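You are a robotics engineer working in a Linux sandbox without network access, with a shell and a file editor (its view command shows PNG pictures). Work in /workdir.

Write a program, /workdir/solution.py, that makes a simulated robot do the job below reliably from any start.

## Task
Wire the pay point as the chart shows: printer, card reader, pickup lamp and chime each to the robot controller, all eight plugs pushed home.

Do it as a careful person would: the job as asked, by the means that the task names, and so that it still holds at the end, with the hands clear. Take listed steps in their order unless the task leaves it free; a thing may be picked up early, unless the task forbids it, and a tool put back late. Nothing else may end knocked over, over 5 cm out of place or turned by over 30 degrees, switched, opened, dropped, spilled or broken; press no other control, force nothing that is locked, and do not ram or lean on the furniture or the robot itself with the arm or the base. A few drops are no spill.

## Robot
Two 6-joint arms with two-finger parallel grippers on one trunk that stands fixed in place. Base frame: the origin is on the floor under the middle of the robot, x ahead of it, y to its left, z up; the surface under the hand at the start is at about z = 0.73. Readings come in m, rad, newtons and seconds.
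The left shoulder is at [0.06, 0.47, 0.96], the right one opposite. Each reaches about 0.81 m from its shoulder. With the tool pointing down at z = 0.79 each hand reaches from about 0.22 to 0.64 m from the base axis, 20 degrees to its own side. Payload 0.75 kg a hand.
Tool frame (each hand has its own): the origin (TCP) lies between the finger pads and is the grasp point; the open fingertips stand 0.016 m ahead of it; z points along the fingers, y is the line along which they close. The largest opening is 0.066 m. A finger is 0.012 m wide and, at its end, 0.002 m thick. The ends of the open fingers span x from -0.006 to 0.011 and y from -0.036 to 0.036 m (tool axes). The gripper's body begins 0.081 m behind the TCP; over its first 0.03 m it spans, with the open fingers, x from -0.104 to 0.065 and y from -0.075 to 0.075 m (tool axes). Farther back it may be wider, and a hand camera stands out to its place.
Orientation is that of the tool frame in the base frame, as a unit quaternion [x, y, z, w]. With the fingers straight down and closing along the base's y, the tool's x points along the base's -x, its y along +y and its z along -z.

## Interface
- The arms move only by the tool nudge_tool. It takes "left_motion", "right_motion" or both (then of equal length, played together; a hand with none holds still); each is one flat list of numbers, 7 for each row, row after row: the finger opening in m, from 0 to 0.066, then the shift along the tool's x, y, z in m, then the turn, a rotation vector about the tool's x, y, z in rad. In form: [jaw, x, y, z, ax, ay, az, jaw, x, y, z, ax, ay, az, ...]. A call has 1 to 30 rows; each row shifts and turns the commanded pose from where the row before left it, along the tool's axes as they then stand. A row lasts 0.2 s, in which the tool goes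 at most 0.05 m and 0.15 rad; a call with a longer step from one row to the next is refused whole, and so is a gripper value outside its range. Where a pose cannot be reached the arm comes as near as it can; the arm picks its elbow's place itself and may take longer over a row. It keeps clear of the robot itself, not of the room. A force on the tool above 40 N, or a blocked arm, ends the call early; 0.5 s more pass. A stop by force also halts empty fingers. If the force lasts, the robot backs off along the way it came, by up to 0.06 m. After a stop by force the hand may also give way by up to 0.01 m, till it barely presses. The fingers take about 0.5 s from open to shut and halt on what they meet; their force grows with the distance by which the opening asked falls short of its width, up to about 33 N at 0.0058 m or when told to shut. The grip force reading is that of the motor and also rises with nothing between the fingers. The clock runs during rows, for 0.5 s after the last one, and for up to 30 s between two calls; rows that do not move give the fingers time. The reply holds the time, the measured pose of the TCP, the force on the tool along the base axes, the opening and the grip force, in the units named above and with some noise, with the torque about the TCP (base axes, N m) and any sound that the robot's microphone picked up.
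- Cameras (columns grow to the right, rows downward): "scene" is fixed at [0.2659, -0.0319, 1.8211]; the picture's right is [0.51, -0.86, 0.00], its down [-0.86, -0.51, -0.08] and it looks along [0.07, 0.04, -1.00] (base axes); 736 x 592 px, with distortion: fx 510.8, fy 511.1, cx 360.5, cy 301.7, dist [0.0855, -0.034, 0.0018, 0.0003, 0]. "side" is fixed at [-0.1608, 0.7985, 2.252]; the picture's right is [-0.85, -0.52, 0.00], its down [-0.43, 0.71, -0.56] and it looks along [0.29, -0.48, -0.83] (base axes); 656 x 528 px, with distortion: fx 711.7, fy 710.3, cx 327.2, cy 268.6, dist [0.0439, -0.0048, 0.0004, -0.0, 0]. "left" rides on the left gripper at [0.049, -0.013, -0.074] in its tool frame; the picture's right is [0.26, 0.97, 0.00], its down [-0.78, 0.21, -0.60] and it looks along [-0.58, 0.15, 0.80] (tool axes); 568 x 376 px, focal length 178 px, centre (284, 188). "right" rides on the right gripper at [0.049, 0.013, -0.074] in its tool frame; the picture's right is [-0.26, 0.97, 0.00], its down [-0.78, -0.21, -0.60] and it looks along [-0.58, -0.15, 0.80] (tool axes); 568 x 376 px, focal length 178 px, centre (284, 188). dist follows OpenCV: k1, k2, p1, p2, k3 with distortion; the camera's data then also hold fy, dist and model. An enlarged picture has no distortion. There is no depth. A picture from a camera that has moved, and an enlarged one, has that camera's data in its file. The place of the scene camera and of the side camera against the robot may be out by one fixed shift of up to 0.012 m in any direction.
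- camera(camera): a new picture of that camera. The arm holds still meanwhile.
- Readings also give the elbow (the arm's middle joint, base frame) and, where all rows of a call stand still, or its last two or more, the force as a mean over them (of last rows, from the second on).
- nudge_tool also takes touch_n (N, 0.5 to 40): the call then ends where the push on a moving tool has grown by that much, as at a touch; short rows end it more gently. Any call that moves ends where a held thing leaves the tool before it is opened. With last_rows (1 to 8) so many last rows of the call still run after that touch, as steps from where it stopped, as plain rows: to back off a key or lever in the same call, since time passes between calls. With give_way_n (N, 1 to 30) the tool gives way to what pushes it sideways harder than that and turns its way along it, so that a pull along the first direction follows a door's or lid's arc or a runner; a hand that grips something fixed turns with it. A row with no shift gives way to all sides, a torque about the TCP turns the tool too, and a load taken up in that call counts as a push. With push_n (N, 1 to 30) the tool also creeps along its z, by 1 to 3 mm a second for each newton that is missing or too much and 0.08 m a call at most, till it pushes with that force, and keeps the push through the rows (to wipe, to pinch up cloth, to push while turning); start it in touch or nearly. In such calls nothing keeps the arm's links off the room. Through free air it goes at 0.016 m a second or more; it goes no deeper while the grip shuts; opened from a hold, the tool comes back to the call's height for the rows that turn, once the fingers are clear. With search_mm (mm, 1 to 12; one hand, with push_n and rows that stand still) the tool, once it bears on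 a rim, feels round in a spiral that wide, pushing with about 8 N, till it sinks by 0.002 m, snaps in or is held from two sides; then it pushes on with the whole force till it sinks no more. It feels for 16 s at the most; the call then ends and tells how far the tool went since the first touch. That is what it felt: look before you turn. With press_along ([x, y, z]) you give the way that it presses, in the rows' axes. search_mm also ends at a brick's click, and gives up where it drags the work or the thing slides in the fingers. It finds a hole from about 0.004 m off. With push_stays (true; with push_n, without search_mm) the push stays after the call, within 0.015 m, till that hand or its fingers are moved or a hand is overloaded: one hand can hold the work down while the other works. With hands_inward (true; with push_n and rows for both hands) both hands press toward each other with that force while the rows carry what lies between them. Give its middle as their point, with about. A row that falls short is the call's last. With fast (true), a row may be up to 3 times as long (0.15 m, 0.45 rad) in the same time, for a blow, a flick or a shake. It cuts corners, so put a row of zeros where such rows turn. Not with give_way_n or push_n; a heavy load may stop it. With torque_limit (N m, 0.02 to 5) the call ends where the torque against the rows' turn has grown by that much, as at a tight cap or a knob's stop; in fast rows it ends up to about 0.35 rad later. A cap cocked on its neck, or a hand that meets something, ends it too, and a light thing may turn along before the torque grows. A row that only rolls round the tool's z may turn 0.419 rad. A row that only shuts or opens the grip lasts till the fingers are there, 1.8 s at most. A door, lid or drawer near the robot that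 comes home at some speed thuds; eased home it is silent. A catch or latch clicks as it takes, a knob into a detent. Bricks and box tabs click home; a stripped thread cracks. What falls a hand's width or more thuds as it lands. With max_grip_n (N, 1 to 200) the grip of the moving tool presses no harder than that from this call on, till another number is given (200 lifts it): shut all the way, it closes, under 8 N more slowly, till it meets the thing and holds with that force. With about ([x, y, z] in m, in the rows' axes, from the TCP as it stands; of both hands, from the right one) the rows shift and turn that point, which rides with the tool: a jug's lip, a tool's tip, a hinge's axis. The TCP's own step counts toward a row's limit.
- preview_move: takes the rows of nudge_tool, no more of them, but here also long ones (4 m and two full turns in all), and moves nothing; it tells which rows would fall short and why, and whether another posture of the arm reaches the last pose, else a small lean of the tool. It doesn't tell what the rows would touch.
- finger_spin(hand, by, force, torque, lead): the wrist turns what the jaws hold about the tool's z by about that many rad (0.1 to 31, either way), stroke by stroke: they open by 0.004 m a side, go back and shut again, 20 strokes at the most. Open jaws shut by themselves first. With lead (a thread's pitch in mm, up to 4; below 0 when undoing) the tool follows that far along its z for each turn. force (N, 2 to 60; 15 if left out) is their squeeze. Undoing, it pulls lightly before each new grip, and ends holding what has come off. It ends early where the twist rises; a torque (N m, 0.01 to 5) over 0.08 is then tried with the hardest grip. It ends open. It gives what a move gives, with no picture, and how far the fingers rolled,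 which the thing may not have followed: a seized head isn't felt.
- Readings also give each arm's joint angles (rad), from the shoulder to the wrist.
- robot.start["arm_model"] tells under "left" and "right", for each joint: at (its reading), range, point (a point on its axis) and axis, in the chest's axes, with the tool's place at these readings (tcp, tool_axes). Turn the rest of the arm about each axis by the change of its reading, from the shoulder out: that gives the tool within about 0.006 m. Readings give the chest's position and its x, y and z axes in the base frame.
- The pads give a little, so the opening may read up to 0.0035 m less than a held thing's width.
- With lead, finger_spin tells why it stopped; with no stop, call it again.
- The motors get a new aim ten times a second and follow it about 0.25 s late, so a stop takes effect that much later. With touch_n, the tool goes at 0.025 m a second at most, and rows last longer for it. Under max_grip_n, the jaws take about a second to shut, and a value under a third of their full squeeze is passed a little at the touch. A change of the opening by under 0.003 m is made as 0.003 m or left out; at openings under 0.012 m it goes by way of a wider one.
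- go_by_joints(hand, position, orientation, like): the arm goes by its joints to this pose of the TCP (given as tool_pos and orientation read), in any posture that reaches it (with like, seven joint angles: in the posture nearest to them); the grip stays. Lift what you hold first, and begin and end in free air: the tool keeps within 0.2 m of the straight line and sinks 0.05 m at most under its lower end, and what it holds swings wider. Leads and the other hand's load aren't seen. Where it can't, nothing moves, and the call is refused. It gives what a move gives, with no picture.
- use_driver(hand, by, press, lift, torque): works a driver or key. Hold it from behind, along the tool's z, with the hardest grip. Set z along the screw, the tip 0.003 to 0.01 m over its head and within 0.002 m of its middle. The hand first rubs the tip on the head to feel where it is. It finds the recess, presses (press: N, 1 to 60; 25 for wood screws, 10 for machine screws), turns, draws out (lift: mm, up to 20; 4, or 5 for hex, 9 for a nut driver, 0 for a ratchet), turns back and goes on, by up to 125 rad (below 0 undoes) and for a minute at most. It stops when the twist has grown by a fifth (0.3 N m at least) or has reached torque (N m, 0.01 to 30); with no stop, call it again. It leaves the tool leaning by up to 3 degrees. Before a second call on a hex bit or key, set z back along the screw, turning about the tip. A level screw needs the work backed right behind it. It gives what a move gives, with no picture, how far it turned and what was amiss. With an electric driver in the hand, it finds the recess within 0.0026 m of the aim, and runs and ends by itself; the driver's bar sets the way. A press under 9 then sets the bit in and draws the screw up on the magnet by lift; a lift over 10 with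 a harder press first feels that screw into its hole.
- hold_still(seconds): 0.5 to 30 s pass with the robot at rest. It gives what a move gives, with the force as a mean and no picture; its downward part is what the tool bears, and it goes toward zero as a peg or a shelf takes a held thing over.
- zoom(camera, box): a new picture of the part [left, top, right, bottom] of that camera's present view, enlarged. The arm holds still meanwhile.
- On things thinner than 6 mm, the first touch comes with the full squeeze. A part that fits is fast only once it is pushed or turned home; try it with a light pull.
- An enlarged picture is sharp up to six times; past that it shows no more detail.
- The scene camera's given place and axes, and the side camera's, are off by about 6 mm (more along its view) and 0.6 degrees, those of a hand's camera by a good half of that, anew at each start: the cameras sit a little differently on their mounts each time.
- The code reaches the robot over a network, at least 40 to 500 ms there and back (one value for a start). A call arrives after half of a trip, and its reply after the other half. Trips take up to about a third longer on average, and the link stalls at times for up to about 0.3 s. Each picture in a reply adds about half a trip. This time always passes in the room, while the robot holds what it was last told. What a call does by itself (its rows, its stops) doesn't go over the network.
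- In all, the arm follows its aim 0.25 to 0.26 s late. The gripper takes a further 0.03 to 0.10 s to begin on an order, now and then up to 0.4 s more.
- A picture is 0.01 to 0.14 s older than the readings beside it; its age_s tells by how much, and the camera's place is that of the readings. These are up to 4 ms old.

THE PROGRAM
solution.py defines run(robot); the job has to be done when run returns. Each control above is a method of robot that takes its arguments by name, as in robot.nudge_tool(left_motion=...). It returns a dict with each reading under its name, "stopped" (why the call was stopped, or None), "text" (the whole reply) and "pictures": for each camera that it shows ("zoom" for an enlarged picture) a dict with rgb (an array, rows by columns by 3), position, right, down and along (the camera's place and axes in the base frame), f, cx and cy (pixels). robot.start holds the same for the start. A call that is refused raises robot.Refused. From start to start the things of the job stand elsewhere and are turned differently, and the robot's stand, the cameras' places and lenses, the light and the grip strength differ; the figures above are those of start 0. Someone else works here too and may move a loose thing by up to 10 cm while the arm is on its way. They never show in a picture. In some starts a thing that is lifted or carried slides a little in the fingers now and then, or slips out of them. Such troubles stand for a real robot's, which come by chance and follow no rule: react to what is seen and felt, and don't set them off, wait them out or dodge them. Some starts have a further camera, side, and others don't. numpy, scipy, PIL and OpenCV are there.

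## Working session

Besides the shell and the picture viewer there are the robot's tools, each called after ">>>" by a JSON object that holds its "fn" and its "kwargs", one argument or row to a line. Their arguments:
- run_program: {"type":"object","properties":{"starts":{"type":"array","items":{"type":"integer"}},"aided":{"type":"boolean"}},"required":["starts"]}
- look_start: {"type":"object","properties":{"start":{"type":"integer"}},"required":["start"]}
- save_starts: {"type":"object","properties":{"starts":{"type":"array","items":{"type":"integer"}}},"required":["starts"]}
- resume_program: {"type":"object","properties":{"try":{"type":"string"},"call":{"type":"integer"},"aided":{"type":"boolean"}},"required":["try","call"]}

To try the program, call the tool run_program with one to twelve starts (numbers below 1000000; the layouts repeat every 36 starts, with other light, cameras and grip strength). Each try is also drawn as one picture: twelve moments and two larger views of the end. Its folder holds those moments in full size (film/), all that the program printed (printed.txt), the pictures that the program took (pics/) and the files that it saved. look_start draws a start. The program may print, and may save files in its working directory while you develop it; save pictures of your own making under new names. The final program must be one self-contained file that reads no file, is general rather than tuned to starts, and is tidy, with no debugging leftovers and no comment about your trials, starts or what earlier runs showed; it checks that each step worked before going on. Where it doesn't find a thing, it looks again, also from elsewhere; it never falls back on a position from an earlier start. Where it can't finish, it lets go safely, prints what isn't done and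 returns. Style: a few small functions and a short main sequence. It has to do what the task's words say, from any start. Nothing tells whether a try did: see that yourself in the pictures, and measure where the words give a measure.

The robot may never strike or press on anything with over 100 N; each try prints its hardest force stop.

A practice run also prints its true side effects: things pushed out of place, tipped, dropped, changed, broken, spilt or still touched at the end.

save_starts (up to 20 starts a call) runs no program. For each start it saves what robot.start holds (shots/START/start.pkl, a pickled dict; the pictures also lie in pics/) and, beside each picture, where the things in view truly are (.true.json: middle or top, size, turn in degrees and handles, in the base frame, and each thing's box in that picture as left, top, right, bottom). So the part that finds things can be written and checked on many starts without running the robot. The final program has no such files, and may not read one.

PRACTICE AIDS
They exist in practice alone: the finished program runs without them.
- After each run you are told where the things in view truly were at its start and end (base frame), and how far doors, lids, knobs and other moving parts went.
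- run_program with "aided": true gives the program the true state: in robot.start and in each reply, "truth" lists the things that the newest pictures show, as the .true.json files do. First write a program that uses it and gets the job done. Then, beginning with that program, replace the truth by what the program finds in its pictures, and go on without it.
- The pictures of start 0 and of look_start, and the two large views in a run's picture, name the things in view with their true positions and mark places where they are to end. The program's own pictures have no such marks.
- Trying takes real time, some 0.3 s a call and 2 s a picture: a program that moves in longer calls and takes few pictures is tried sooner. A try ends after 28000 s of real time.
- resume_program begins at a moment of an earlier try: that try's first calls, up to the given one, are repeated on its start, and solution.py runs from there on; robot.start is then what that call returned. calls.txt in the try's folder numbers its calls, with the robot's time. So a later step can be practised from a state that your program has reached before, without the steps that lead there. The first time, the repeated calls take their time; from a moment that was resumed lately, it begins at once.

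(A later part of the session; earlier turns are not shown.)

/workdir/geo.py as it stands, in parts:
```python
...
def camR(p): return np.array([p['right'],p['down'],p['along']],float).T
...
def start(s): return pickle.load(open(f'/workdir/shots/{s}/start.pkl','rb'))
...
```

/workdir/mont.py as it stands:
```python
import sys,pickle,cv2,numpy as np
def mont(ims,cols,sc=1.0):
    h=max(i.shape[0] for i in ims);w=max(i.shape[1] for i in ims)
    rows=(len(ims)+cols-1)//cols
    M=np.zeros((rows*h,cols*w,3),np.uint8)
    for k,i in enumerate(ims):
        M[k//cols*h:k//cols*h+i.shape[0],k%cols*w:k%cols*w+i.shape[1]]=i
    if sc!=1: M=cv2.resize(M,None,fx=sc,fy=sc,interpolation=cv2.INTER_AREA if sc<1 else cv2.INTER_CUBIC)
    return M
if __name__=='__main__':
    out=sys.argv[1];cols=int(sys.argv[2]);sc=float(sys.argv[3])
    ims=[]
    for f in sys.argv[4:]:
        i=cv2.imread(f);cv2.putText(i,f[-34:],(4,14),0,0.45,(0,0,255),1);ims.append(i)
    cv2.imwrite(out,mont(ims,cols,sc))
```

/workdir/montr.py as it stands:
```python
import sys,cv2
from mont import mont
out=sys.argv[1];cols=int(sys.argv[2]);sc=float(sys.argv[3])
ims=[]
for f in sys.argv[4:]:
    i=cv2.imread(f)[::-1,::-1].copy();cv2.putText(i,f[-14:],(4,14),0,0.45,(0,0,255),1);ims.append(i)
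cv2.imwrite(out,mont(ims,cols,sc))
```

View /workdir/start0/pics/000_scene.png

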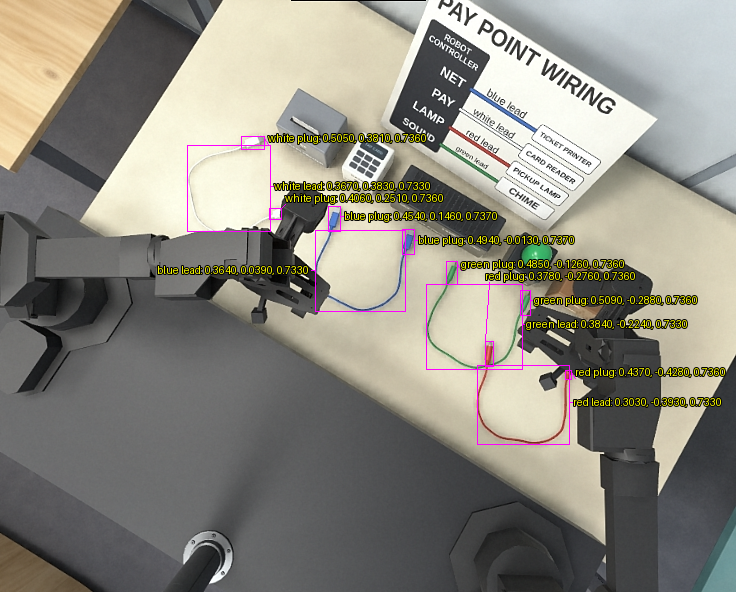

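```bash
cd /workdir && ls runs && ls runs/005*/pics | head -100 && cat plugm.py && cat runs/005_start0/printed.txt | head -60; python3 -c "
import pickle
s=pickle.load(open('shots/0/start.pkl','rb'))
print(s.keys()); print(s['arm_model']); print(s['text'])
"
```

```text
003_start0
004_start18
004_start24
004_start4
005_start0
005_start20
runs/005_start0/pics:
000_left.json
000_left.png
000_right.json
000_right.png
000_scene.json
000_scene.png
000_side.json
000_side.png
003_left.json
003_left.png
004_zoom.json
004_zoom.png
007_left.json
007_left.png
008_zoom.json
008_zoom.png
011_left.json
011_left.png
012_zoom.json
012_zoom.png
016_right.json
016_right.png
017_zoom.json
017_zoom.png
019_right.json
019_right.png
020_zoom.json
020_zoom.png
023_right.json
023_right.png
024_zoom.json
024_zoom.png
026_left.json
026_left.png
027_zoom.json
027_zoom.png
028_zoom.json
028_zoom.png
031_left.json
031_left.png
032_zoom.json
032_zoom.png
033_zoom.json
033_zoom.png
035_left.json
035_left.png
037_zoom.json
037_zoom.png
038_zoom.json
038_zoom.png
040_left.json
040_left.png
041_zoom.json
041_zoom.png
043_zoom.json
043_zoom.png
047_right.json
047_right.png
048_zoom.json
048_zoom.png
049_zoom.json
049_zoom.png
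051_right.json
051_right.png
052_zoom.json
052_zoom.png
054_zoom.json
054_zoom.png
056_right.json
056_right.png
057_zoom.json
057_zoom.png
059_zoom.json
059_zoom.png
061_right.json
061_right.png
063_zoom.json
063_zoom.png
064_zoom.json
064_zoom.png

runs/005_start20/pics:
000_left.json
000_left.png
000_right.json
000_right.png
000_scene.json
000_scene.png
000_side.json
000_side.png
003_left.json
003_left.png
004_zoom.json
004_zoom.png
007_left.json
007_left.png
008_zoom.json
008_zoom.png
010_left.json
from geo import *
from mont import mont
ims=[];done=set()
for s in (24,4,18):
    L=pickle.load(open(f'runs/004_start{s}/log.pkl','rb'))
    for r in L:
        if r.get('cam')!='scene': continue
        p=r['pictures']['zoom']
        for t in r['truth']:
            if 'plug' not in t['name']: continue
            c=np.array(t['centre']);a=np.radians(t['yaw']+90);u=np.array([np.cos(a),np.sin(a),0]);v=np.array([-u[1],u[0],0])
            uv=proj(p,c)[0]
            if not(80<uv[0]<656 and 80<uv[1]<512) or (s,tuple(c)) in done: continue
            done.add((s,tuple(c)))
            A,B=np.meshgrid(np.arange(-.05,.045,.0002),np.arange(.025,-.025,-.0002))
            uv=proj(p,c+A.reshape(-1,1)*u+B.reshape(-1,1)*v).reshape(*A.shape,2).astype(np.float32)
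            i=cv2.remap(p['rgb'],uv[...,0],uv[...,1],cv2.INTER_CUBIC)[...,::-1].copy()
            for k in range(0,475,50): cv2.line(i,(k,0),(k,12),(0,0,255))
            ims.append(i)
cv2.imwrite('v/a.png',mont(ims,4))
left go [ 0.83  0.17  1.94 -0.25  0.87  0.97] 7.195269223001627e-07 lag [1.1 3.8 2.8] [ -6.58 -15.78  13.89  -6.93  -9.7   -7.72]
right go [ 0.73  0.07  2.08 -0.24  0.82  0.87] 1.3820090643510564e-07 lag [-3.4  1.6  1.1] [  8.26 -12.75  13.91  -0.11 -12.27   3.61]
left go [ 0.75  0.37  2.22 -1.16  0.38  1.81] 7.71925112719174e-09 lag [-1.6  7.6 -6. ] [ -9.     9.36  15.28 -37.71  -1.62  27.55]
left go [ 0.55  0.34  2.18  0.07  0.27 -0.13] 6.2177422099907176e-09 lag [8.01 1.64 7.1 ] [-12.44 -12.22 -11.14 -14.83   5.47  -1.71]
left go [ 0.85  0.59  1.76 -0.77  0.57  1.46] 2.9456050099074815e-09 lag [ 1.3 -1.8 -0.6] [  3.66   7.81 -10.13  -9.9    7.16  11.58]
left go [ 0.7   0.56  1.75 -0.07  0.48  0.14] 1.8988973171651935e-09 lag [ 6.41 -0.96 10.8 ] [ -6.12 -18.07  -6.54  -3.94   0.97  -9.16]
left go [ 0.62 -0.09  2.19 -0.2   0.84  0.74] 1.8921266775606682e-09 lag [1.  4.1 1.8] [ -5.11  -4.86  -0.88 -13.22  10.92   7.51]
right go [ 0.83  0.68  1.58 -0.68  0.62  1.34] 2.0728119221047336e-10 lag [-2.2  5.4 -0.5] [  7.54   1.73  -0.7    0.74 -11.67   6.07]
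right go [ 0.69  0.66  1.57 -0.05  0.57  0.12] 8.633659929936188e-08 lag [ 4.81  1.86 12.8 ] [ -5.59 -22.78  -2.02  12.32  -1.14 -12.69]
right go [ 0.75  0.3   2.36 -1.34  0.36  2.  ] 5.059166419130179e-09 lag [-4.4  1.2  1.8] [  9.73 -12.84  15.88 -23.08  -4.21  31.73]
right go [ 0.53  0.27  2.32  0.13  0.21 -0.2 ] 3.026552508611502e-09 lag [ 3.91 -1.14  4.5 ] [-10.06 -11.77   0.29  18.22  -4.07 -22.15]
right go [ 0.87  0.6   1.62 -0.79  0.66  1.44] 4.7405535390843545e-07 lag [-1.6  5.1 -0.9] [ 9.06  7.44 -9.73 -0.5   2.18  6.12]
step 1 1 [ 1.6  0.7 -0.6] lag [-3.2  5.4 -0.3] [10.21  3.34 -6.54  7.83  1.56 -1.22]
step 1 1 [ 0.4  1.4 -0.8] lag [-3.6  5.   0.5] [10.29  0.28 -4.02  8.29  1.99 -1.76]
step 1 1 [0.  0.7 0.7] lag [-3.6  5.3 -0.2] [10.69  2.3  -4.97  7.24  1.47 -0.12]
step 1 1 [ 0.2  0.6 -0.4] lag [-3.8  5.7  0.2] [11.4   1.75 -5.58  8.29  2.1  -2.78]
step 1 1 [ 0.1  1.1 -0.2] lag [-3.9  5.6  0.4] [11.4   1.01 -4.98  8.39  2.21 -2.91]
step 1 1 [-0.4  1.5  0.9] lag [-3.5  5.1 -0.5] [10.02  2.48 -4.07  6.4  -0.25 -1.42]
step 1 1 [-0.2  1.3 -0.1] lag [-3.3  4.8 -0.4] [ 9.25  2.04 -3.64  6.48 -0.68 -2.1 ]
step 1 -1 [0.  0.2 0. ] lag [-3.3  3.6 -0.4] [ 7.6  -0.43  1.09  4.69 -3.22 -1.07]
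step 1 -1 [0.  0.3 0. ] lag [-3.3  2.3 -0.4] [ 5.8  -3.1   6.2   2.76 -5.98  0.05]
step 1 -1 [-0.1  0.3 -0.1] lag [-3.2  1.  -0.3] [ 4.35 -5.    9.43  1.34 -5.85 -0.05]
step 1 -1 [-0.1 -0.1 -0.1] lag [-3.1  0.1 -0.2] [ 2.94 -6.86 12.58  0.35 -7.56  0.13]
step 1 -1 [-0.3  0.5 -0.9] lag [-2.8 -1.4  0.7] [ 1.38 -9.65 14.19  0.8  -3.93  3.1 ]
step 1 -1 [-0.9 -1.  -1.2] lag [-1.9 -1.4  1.9] [ -0.65 -11.26  12.27   4.58  -4.51  -2.49]
step 1 -1 [-0.3 -0.3 -0.5] lag [-1.6 -2.1  2.4] [ -1.29 -13.03  14.78  -0.14  -5.1    2.93]
step 1 -1 [-1.4 -1.7 -2.3] lag [-0.2 -1.4  4.7] [ -2.35 -15.09  10.9   -0.23  -4.62   4.55]
step 1 -1 [-0.3 -0.4 -0.5] lag [ 0.1 -2.   5.2] [ -3.7  -16.79  12.05   0.42  -5.     2.68]
step 2 1 [-0.2 -0.4 -0.4] lag [ 0.3 -1.6  6.6] [ -3.32 -19.07  11.46   0.22  -4.31   4.4 ]
step 2 1 [ 0.  -0.1  0.1] lag [ 0.3 -1.5  7.5] [ -2.81 -20.13   9.71   2.45  -0.75  -0.67]
step 2 1 [-0.3 -0.7 -0.1] lag [ 0.6 -0.8  8.6] [ -2.34 -21.54   8.97   0.83  -1.77  -1.27]
step 2 1 [0.  0.  0.4] lag [ 0.6 -0.8  9.2] [ -3.04 -23.72  10.63   1.9   -4.27  -4.22]
step 2 1 [-0.4 -0.7 -0.3] lag [ 1.  -0.1 10.5] [ -2.58 -24.85   8.21   2.28  -3.06  -3.18]
step 2 1 [ 0.3 -0.3  1.4] lag [ 0.7  0.2 10.1] [ -1.65 -23.91   8.06   1.49  -3.1   -1.45]
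step 2 1 [-0.1 -0.1  1.1] lag [ 0.8  0.3 10. ] [ -1.68 -23.29   7.29   1.64  -3.    -1.66]
step 2 -1 [ 0.  -0.1  0.2] lag [0.8 0.4 8.8] [ -1.54 -20.74   7.41  -0.75  -4.83   1.51]
step 2 -1 [0.2 0.3 0.3] lag [0.6 0.1 7.5] [ -1.61 -18.23   7.17  -0.16  -4.32   1.37]
step 2 -1 [0.2 0.2 0.3] lag [ 0.4 -0.1  6.2] [ -0.86 -15.39   7.19  -3.35  -3.44   7.07]
step 2 -1 [0.5 0.4 0.4] lag [-0.1 -0.5  4.8] [ -1.26 -13.26   6.89   1.68  -2.47   2.98]
step 2 -1 [0.1 0.3 0.2] lag [-0.2 -0.8  3.6] [ -1.51 -11.65   8.84  -1.52  -5.12   6.85]
step 2 -1 [0.3 0.2 0.2] lag [-0.5 -1.   2.4] [-1.43 -8.68  6.37  3.45 -1.74  0.11]
step 2 -1 [0.1 0.1 0. ] lag [-0.6 -1.1  1.4] [-1.4  -7.06  7.46  0.96 -3.62  3.28]
step 2 -1 [ 0.4  0.4 -0.1] lag [-1.  -1.5  0.5] [-1.44 -5.85  7.72  3.28 -2.47  1.47]
step 2 -1 [ 0.1 -0.1 -0.1] lag [-1.1 -1.4 -0.4] [-1.3  -4.26  8.45  1.23 -4.61  2.31]
step 0 1 [0. 0. 0.] lag [-0.1 -1.4 -0.4] [-2.97 -2.56  5.19  2.87 -4.47 -1.04]
step 0 1 [ 0.4 -0.5  0.1] lag [ 0.5 -0.9 -0.5] [-3.43 -0.57  1.79  4.35 -4.35 -5.12]
step 0 1 [ 0.6 -0.6 -0.1] lag [ 0.9 -0.3 -0.4] [-3.95  0.11  0.06  5.89 -6.39 -8.52]
step 0 1 [ 1.4 -0.2  0.5] lag [ 0.5 -0.1 -0.9] [-2.29  1.84 -1.17  4.76 -3.29 -4.75]
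step 0 1 [0.2 0.1 0. ] lag [ 1.3 -0.2 -0.9] [-3.75  3.02 -3.43  5.95 -3.36 -7.36]
step 0 1 [ 1.  -0.4 -0.5] lag [ 1.3  0.2 -0.4] [ -3.88   1.83  -3.24   7.43  -5.21 -10.38]
step 0 1 [1.1 0.4 0.3] lag [ 1.2 -0.2 -0.7] [-3.57  2.47 -3.22  6.27 -2.99 -7.61]
step 0 -1 [ 0.2 -0.3 -0.6] lag [-0.   0.1 -0.1] [-1.18 -0.2  -0.58  6.   -1.61 -5.45]
step 0 -1 [0.2 0.2 0.2] lag [-1.2 -0.1 -0.3] [ 0.51 -2.28  4.25  3.25 -2.59 -0.7 ]
step 0 -1 [ 0.1  0.  -0.1] lag [-2.3 -0.1 -0.2] [ 2.32 -4.38  7.86  1.62 -2.62  2.73]
step 0 -1 [-0.2 -0.5 -0.4] lag [-3.1  0.4  0.2] [ 4.19 -5.79  8.89  1.87 -1.9   1.99]
step 0 -1 [-0.2 -0.1 -0.2] lag [-3.9  0.5  0.4] [ 5.66 -7.36 11.06  1.13 -1.49  4.04]
step 0 -1 [-1.1 -1.5 -1.3] lag [-3.8  2.   1.7] [ 7.07 -8.68  9.34  0.63 -3.26  3.57]
step 0 -1 [-0.3 -0.3 -0.4] lag [-4.5  2.3  2.1] [  8.5  -10.31  10.79   0.73  -2.92   2.68]
step 0 -1 [-0.2 -0.4 -0.7] lag [-5.3  2.7  2.8] [  9.87 -13.03  13.08   1.36  -3.73   3.71]
step 0 -1 [-1.6 -0.9 -1.3] lag [-4.7  3.6  4.1] [ 10.17 -13.69   9.76   2.29  -2.92   2.07]
dict_keys(['stopped', 'text', 'time_s', 'left_tool_pos', 'left_orientation', 'left_ft_force', 'left_torque', 'left_width', 'left_grip_force', 'left_joint angles', 'left_elbow', 'right_tool_pos', 'right_orientation', 'right_ft_force', 'right_torque', 'right_width', 'right_grip_force', 'right_joint angles', 'right_elbow', 'chest position', 'chest axes', 'pictures', 'arm_model'])
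{'left': {'at': [1.04982, 0.25185, 0.0, 1.16675, 0.0007, 1.74393, 1.04441], 'range': [[-3.05433, 3.05433], [-1.81514, 1.22173], [0.0, 0.0], [0.03491, 3.10669], [-3.05433, 3.05433], [-1.8326, 2.19911], [-3.05433, 3.05433]], 'point': [[0.06, 0.47, -0.048], [0.06, 0.47, 0.0], [0.06, 0.47, 0.0], [0.1259, 0.3551, 0.2757], [0.2243, 0.1837, 0.306], [0.2735, 0.098, 0.3212], [0.2724, 0.0998, 0.2165]], 'axis': [[0.0, 0.0, -1.0], [0.8673, 0.4978, 0.0], [0.0, 0.0, 0.0], [0.8673, 0.4978, 0.0], [-0.492, 0.8573, -0.1516], [0.8674, 0.4977, -0.0007], [0.011, -0.0177, 0.9998]], 'slides': [False, False, False, False, False, False, False], 'tcp': [0.2714, 0.1015, 0.1215], 'tool_axes': [[-0.9999, 0.0046, 0.0102], [0.0048, 0.9998, 0.0177], [-0.0102, 0.0177, -0.9998]]}, 'right': {'at': [0.5236, 0.09268, 0.0, 1.42524, 0.00052, 1.6441, 0.52011], 'range': [[-3.05433, 3.05433], [-1.81514, 1.22173], [0.0, 0.0], [0.03491, 3.10669], [-3.05433, 3.05433], [-1.8326, 2.19911], [-3.05433, 3.05433]], 'point': [[0.06, -0.47, -0.048], [0.06, -0.47, 0.0], [0.06, -0.47, 0.0], [0.1354, -0.4265, 0.2932], [0.3084, -0.3266, 0.3037], [0.3948, -0.2766, 0.309], [0.393, -0.2777, 0.2043]], 'axis': [[0.0, 0.0, 1.0], [-0.5001, 0.866, 0.0], [0.0, 0.0, 0.0], [-0.5001, 0.866, 0.0], [0.8648, 0.4994, 0.0527], [-0.5001, 0.866, 0.0005], [-0.018, -0.0098, -0.9998]], 'slides': [False, False, False, False, False, False, False], 'tcp': [0.3913, -0.2786, 0.1093], 'tool_axes': [[-0.9998, -0.0027, 0.0172], [-0.0029, 0.9999, -0.0098], [-0.0172, -0.0098, -0.9998]]}}
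time_s: 0.0
left_tool_pos: [0.2714, 0.1015, 1.0815]
left_orientation: [0.003, 1.0, 0.009, -0.005]
left_ft_force: [-0.1, 0.3, -0.4]
left_torque: [-0.01, 0.02, 0.03]
left_width: 0.066
left_grip_force: 0.1
left_joint angles: [1.049, 0.251, 0.0, 1.166, 0.0, 1.744, 1.044]
left_elbow: [0.1259, 0.3549, 1.2361]
right_tool_pos: [0.3912, -0.2787, 1.0694]
right_orientation: [-0.002, 1.0, -0.005, -0.009]
right_ft_force: [0.6, -1.1, -0.1]
right_torque: [0.0, 0.05, -0.01]
right_width: 0.066
right_grip_force: 0.1
right_joint angles: [0.524, 0.093, 0.0, 1.426, 0.0, 1.644, 0.52]
right_elbow: [0.1349, -0.4261, 1.253]
chest position: [-0.0, -0.0002, 0.9601]
chest axes: [[1.0, 0.0, 0.0], [0.0, 1.0, 0.0], [0.0, 0.0, 1.0]]
```

```bash
cd /workdir && P=runs/005_start0/pics; python3 montr.py v/a.png 3 1 $P/003_left.png $P/004_zoom.png $P/008_zoom.png $P/026_left.png $P/027_zoom.png $P/028_zoom.png $P/035_left.png $P/037_zoom.png $P/038_zoom.png $P/047_right.png $P/049_zoom.png $P/059_zoom.png
```

```text
(no output)
```

View /workdir/v/a.png

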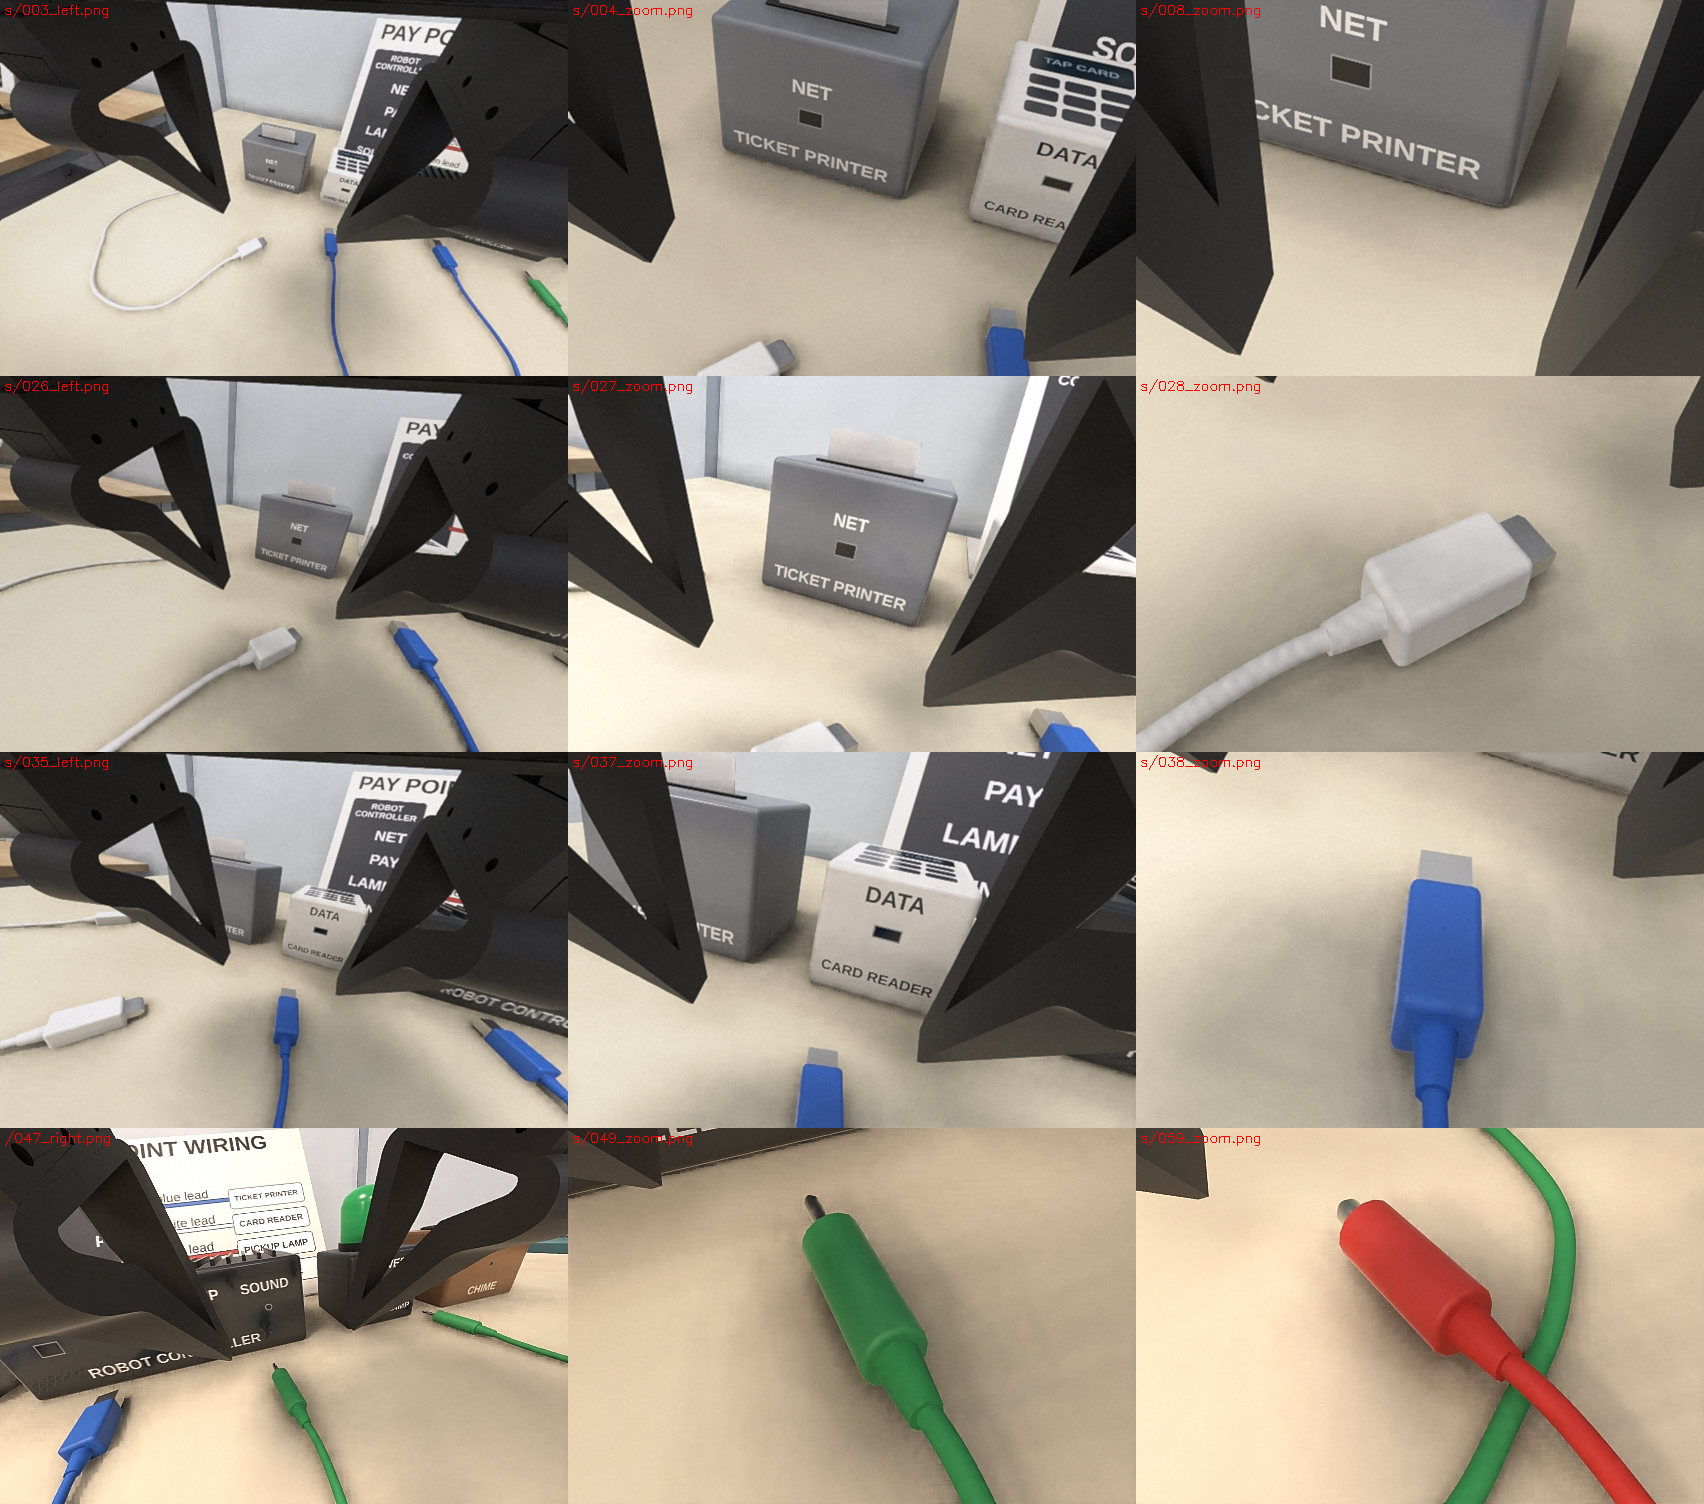

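```bash
cd /workdir && ls runs/005_start20/pics | head -36 | tr '\n' ' '; P=runs/005_start0/pics; Q=runs/005_start20/pics; python3 mont.py v/a.png 3 1 $P/004_zoom.png $P/008_zoom.png $P/012_zoom.png $P/017_zoom.png $P/020_zoom.png $P/024_zoom.png $P/003_left.png $P/007_left.png $P/011_left.png; cat $P/004_zoom.json | head -c 900; echo; cat $P/003_left.json | head -c 900; echo; cat runs/005_start0/calls.txt | cut -c1-250 | head -30
```

```text
000_left.json 000_left.png 000_right.json 000_right.png 000_scene.json 000_scene.png 000_side.json 000_side.png 003_left.json 003_left.png 004_zoom.json 004_zoom.png 007_left.json 007_left.png 008_zoom.json 008_zoom.png 010_left.json 010_left.png 011_zoom.json 011_zoom.png 015_right.json 015_right.png 016_zoom.json 016_zoom.png 018_right.json 018_right.png 019_zoom.json 019_zoom.png 021_right.json 021_right.png 022_zoom.json 022_zoom.png 025_left.json 025_left.png 026_zoom.json 026_zoom.png {"position": [0.2929, 0.1837, 0.956], "right": [-0.2515, 0.9659, -0.0621], "down": [0.6012, 0.2062, 0.7721], "along": [0.7585, 0.1567, -0.6326], "f": 590.9, "cx": 284.0, "cy": 199.6, "age_s": 0.052}
{"position": [0.293, 0.1836, 0.956], "right": [-0.2515, 0.9659, -0.0621], "down": [0.6012, 0.2062, 0.772], "along": [0.7585, 0.1567, -0.6326], "f": 177.6, "cx": 284.0, "cy": 188.0, "age_s": 0.043}
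1 2.7 s nudge_tool
2 4.5 s nudge_tool
3 4.9 s camera
4 5.4 s zoom
5 7.5 s nudge_tool
6 7.9 s camera
7 8.4 s zoom
8 10.4 s nudge_tool
9 10.8 s camera
10 11.3 s zoom
11 14.2 s nudge_tool
12 15.8 s nudge_tool
13 16.2 s camera
14 16.7 s zoom
15 18.8 s nudge_tool
16 19.1 s camera
17 19.6 s zoom
18 21.7 s nudge_tool
19 22.1 s camera
20 22.7 s zoom
21 25.1 s nudge_tool
22 25.5 s camera
23 26.0 s zoom
24 26.6 s zoom
25 30.6 s nudge_tool
26 31.0 s camera
27 31.5 s zoom
28 32.0 s zoom
29 35.5 s nudge_tool
30 35.9 s camera
```

View /workdir/v/a.png

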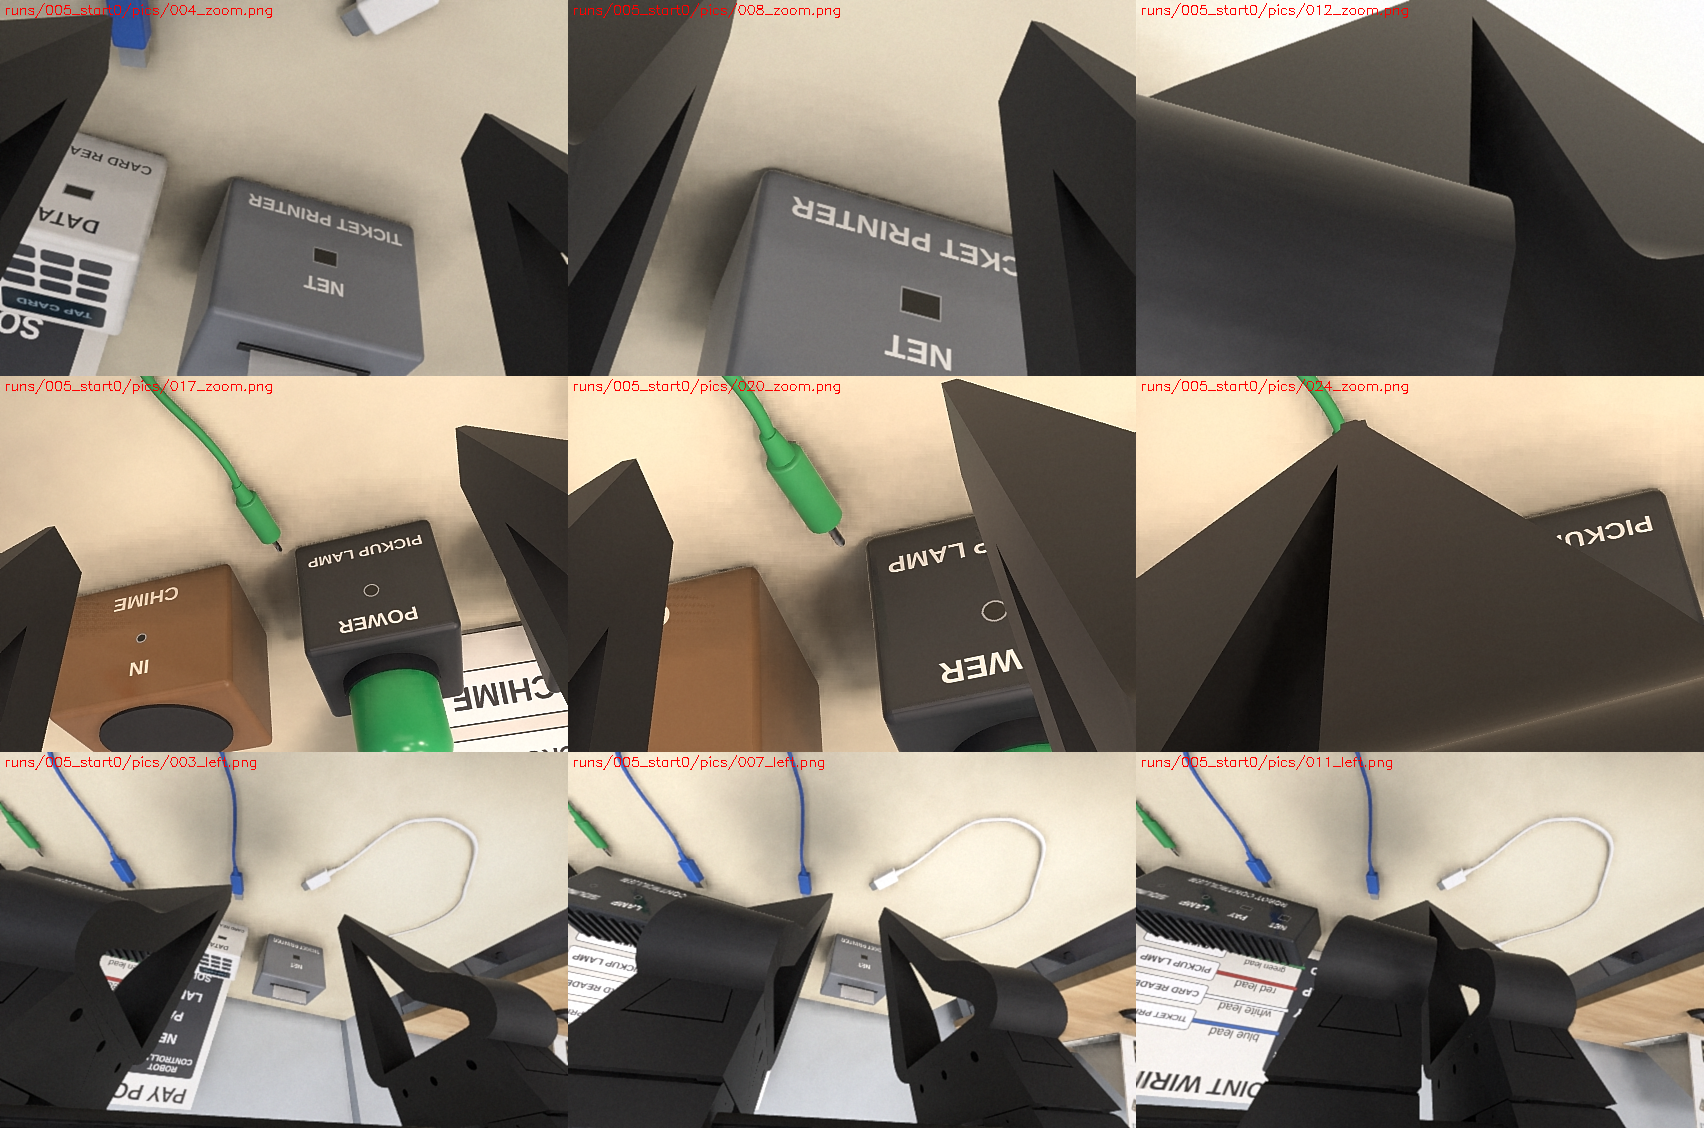

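```bash
cd /workdir && cat > tri.py <<'E'
from geo import *
np.set_printoptions(precision=2,suppress=True,linewidth=200)
st=start(0)
def mount(st,h):
    p=st['pictures'][h];R=Rot.from_quat(st[h+'_orientation']).as_matrix()
    return R.T@(np.array(p['position'])-st[h+'_tool_pos']),R.T@camR(p)
def J(n): return json.load(open(f'runs/005_start0/pics/{n:03d}_zoom.json'))
def tri(h,sg,obs):
    c,C=mount(st,h);A=[];b=[]
    for n,jaw,uv in obs:
        p=J(n);d=C@np.array([(uv[0]-p['cx'])/p['f'],(uv[1]-p['cy'])/p['f'],1]);d/=np.linalg.norm(d)
        M=np.eye(3)-np.outer(d,d);A.append(M);b.append(M@(c-[0,sg*jaw/2,0]))
    x=np.linalg.lstsq(np.vstack(A),np.concatenate(b),rcond=None)
    print(h,sg,x[0]*1000,np.sqrt(x[1])*1000)
tri('left',1,[(4,.066,(485,114)),(8,.03,(463,21))])
tri('left',1,[(4,.066,(461,158)),(8,.03,(431,101))])
tri('right',-1,[(17,.066,(54,150)),(20,.03,(68,83))])
tri('right',-1,[(17,.066,(81,196)),(20,.03,(105,165))])
tri('right',1,[(17,.066,(456,52)),(20,.03,(374,7))])
tri('right',1,[(17,.066,(461,110)),(20,.03,(393,99))])
for s in range(6):
    for h in('left','right'):
        c,C=mount(start(s),h);print(s,h,c*1000,np.degrees(Rot.from_matrix(C).as_rotvec()))
E
python3 tri.py; python3 - <<'E'
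import cv2,numpy as np,sys
sys.path.insert(0,'/workdir')
from mont import mont
ims=[]
for s in range(12):
    for h in('left','right'):
        i=cv2.imread(f'/workdir/shots/{s}/pics/000_{h}.png')[100:220,180:390]
        ims.append(cv2.resize(i,None,fx=2,fy=2,interpolation=cv2.INTER_CUBIC))
cv2.imwrite('/workdir/v/a.png',mont(ims,4))
E
```

```text
left 1 [ 9.53  1.91 19.87] [0.17]
left 1 [-0.69  2.28 20.89] [0.06]
right -1 [ 7.15 -2.91  9.35] [0.05]
right -1 [-2.63 -2.94  9.41] [0.05]
right 1 [ 6.98 -3.23  9.91] [0.02]
right 1 [-2.68 -3.43  9.43] [0.04]
0 left [ 48.96 -12.47 -73.45] [-31.12 -23.96  72.44]
0 right [ 47.28  14.05 -73.7 ] [-25.69 -33.43 100.92]
1 left [ 48.8  -12.86 -73.77] [-31.28 -23.94  72.3 ]
1 right [ 48.98  14.   -73.7 ] [-25.79 -33.31 100.76]
2 left [ 49.18 -12.92 -73.69] [-31.09 -23.95  72.38]
2 right [ 48.75  14.4  -73.6 ] [-25.62 -33.34 100.77]
3 left [ 45.53 -11.92 -69.79] [-31.19 -24.05  72.46]
3 right [ 48.14  11.91 -73.63] [-25.69 -33.33 100.89]
4 left [ 48.77 -12.97 -73.38] [-31.22 -24.05  72.42]
4 right [ 49.45  14.11 -73.49] [-25.74 -33.45 100.93]
5 left [ 48.38 -13.02 -73.5 ] [-31.12 -24.04  72.36]
5 right [ 50.48  12.31 -73.65] [-25.74 -33.42 100.73]
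```

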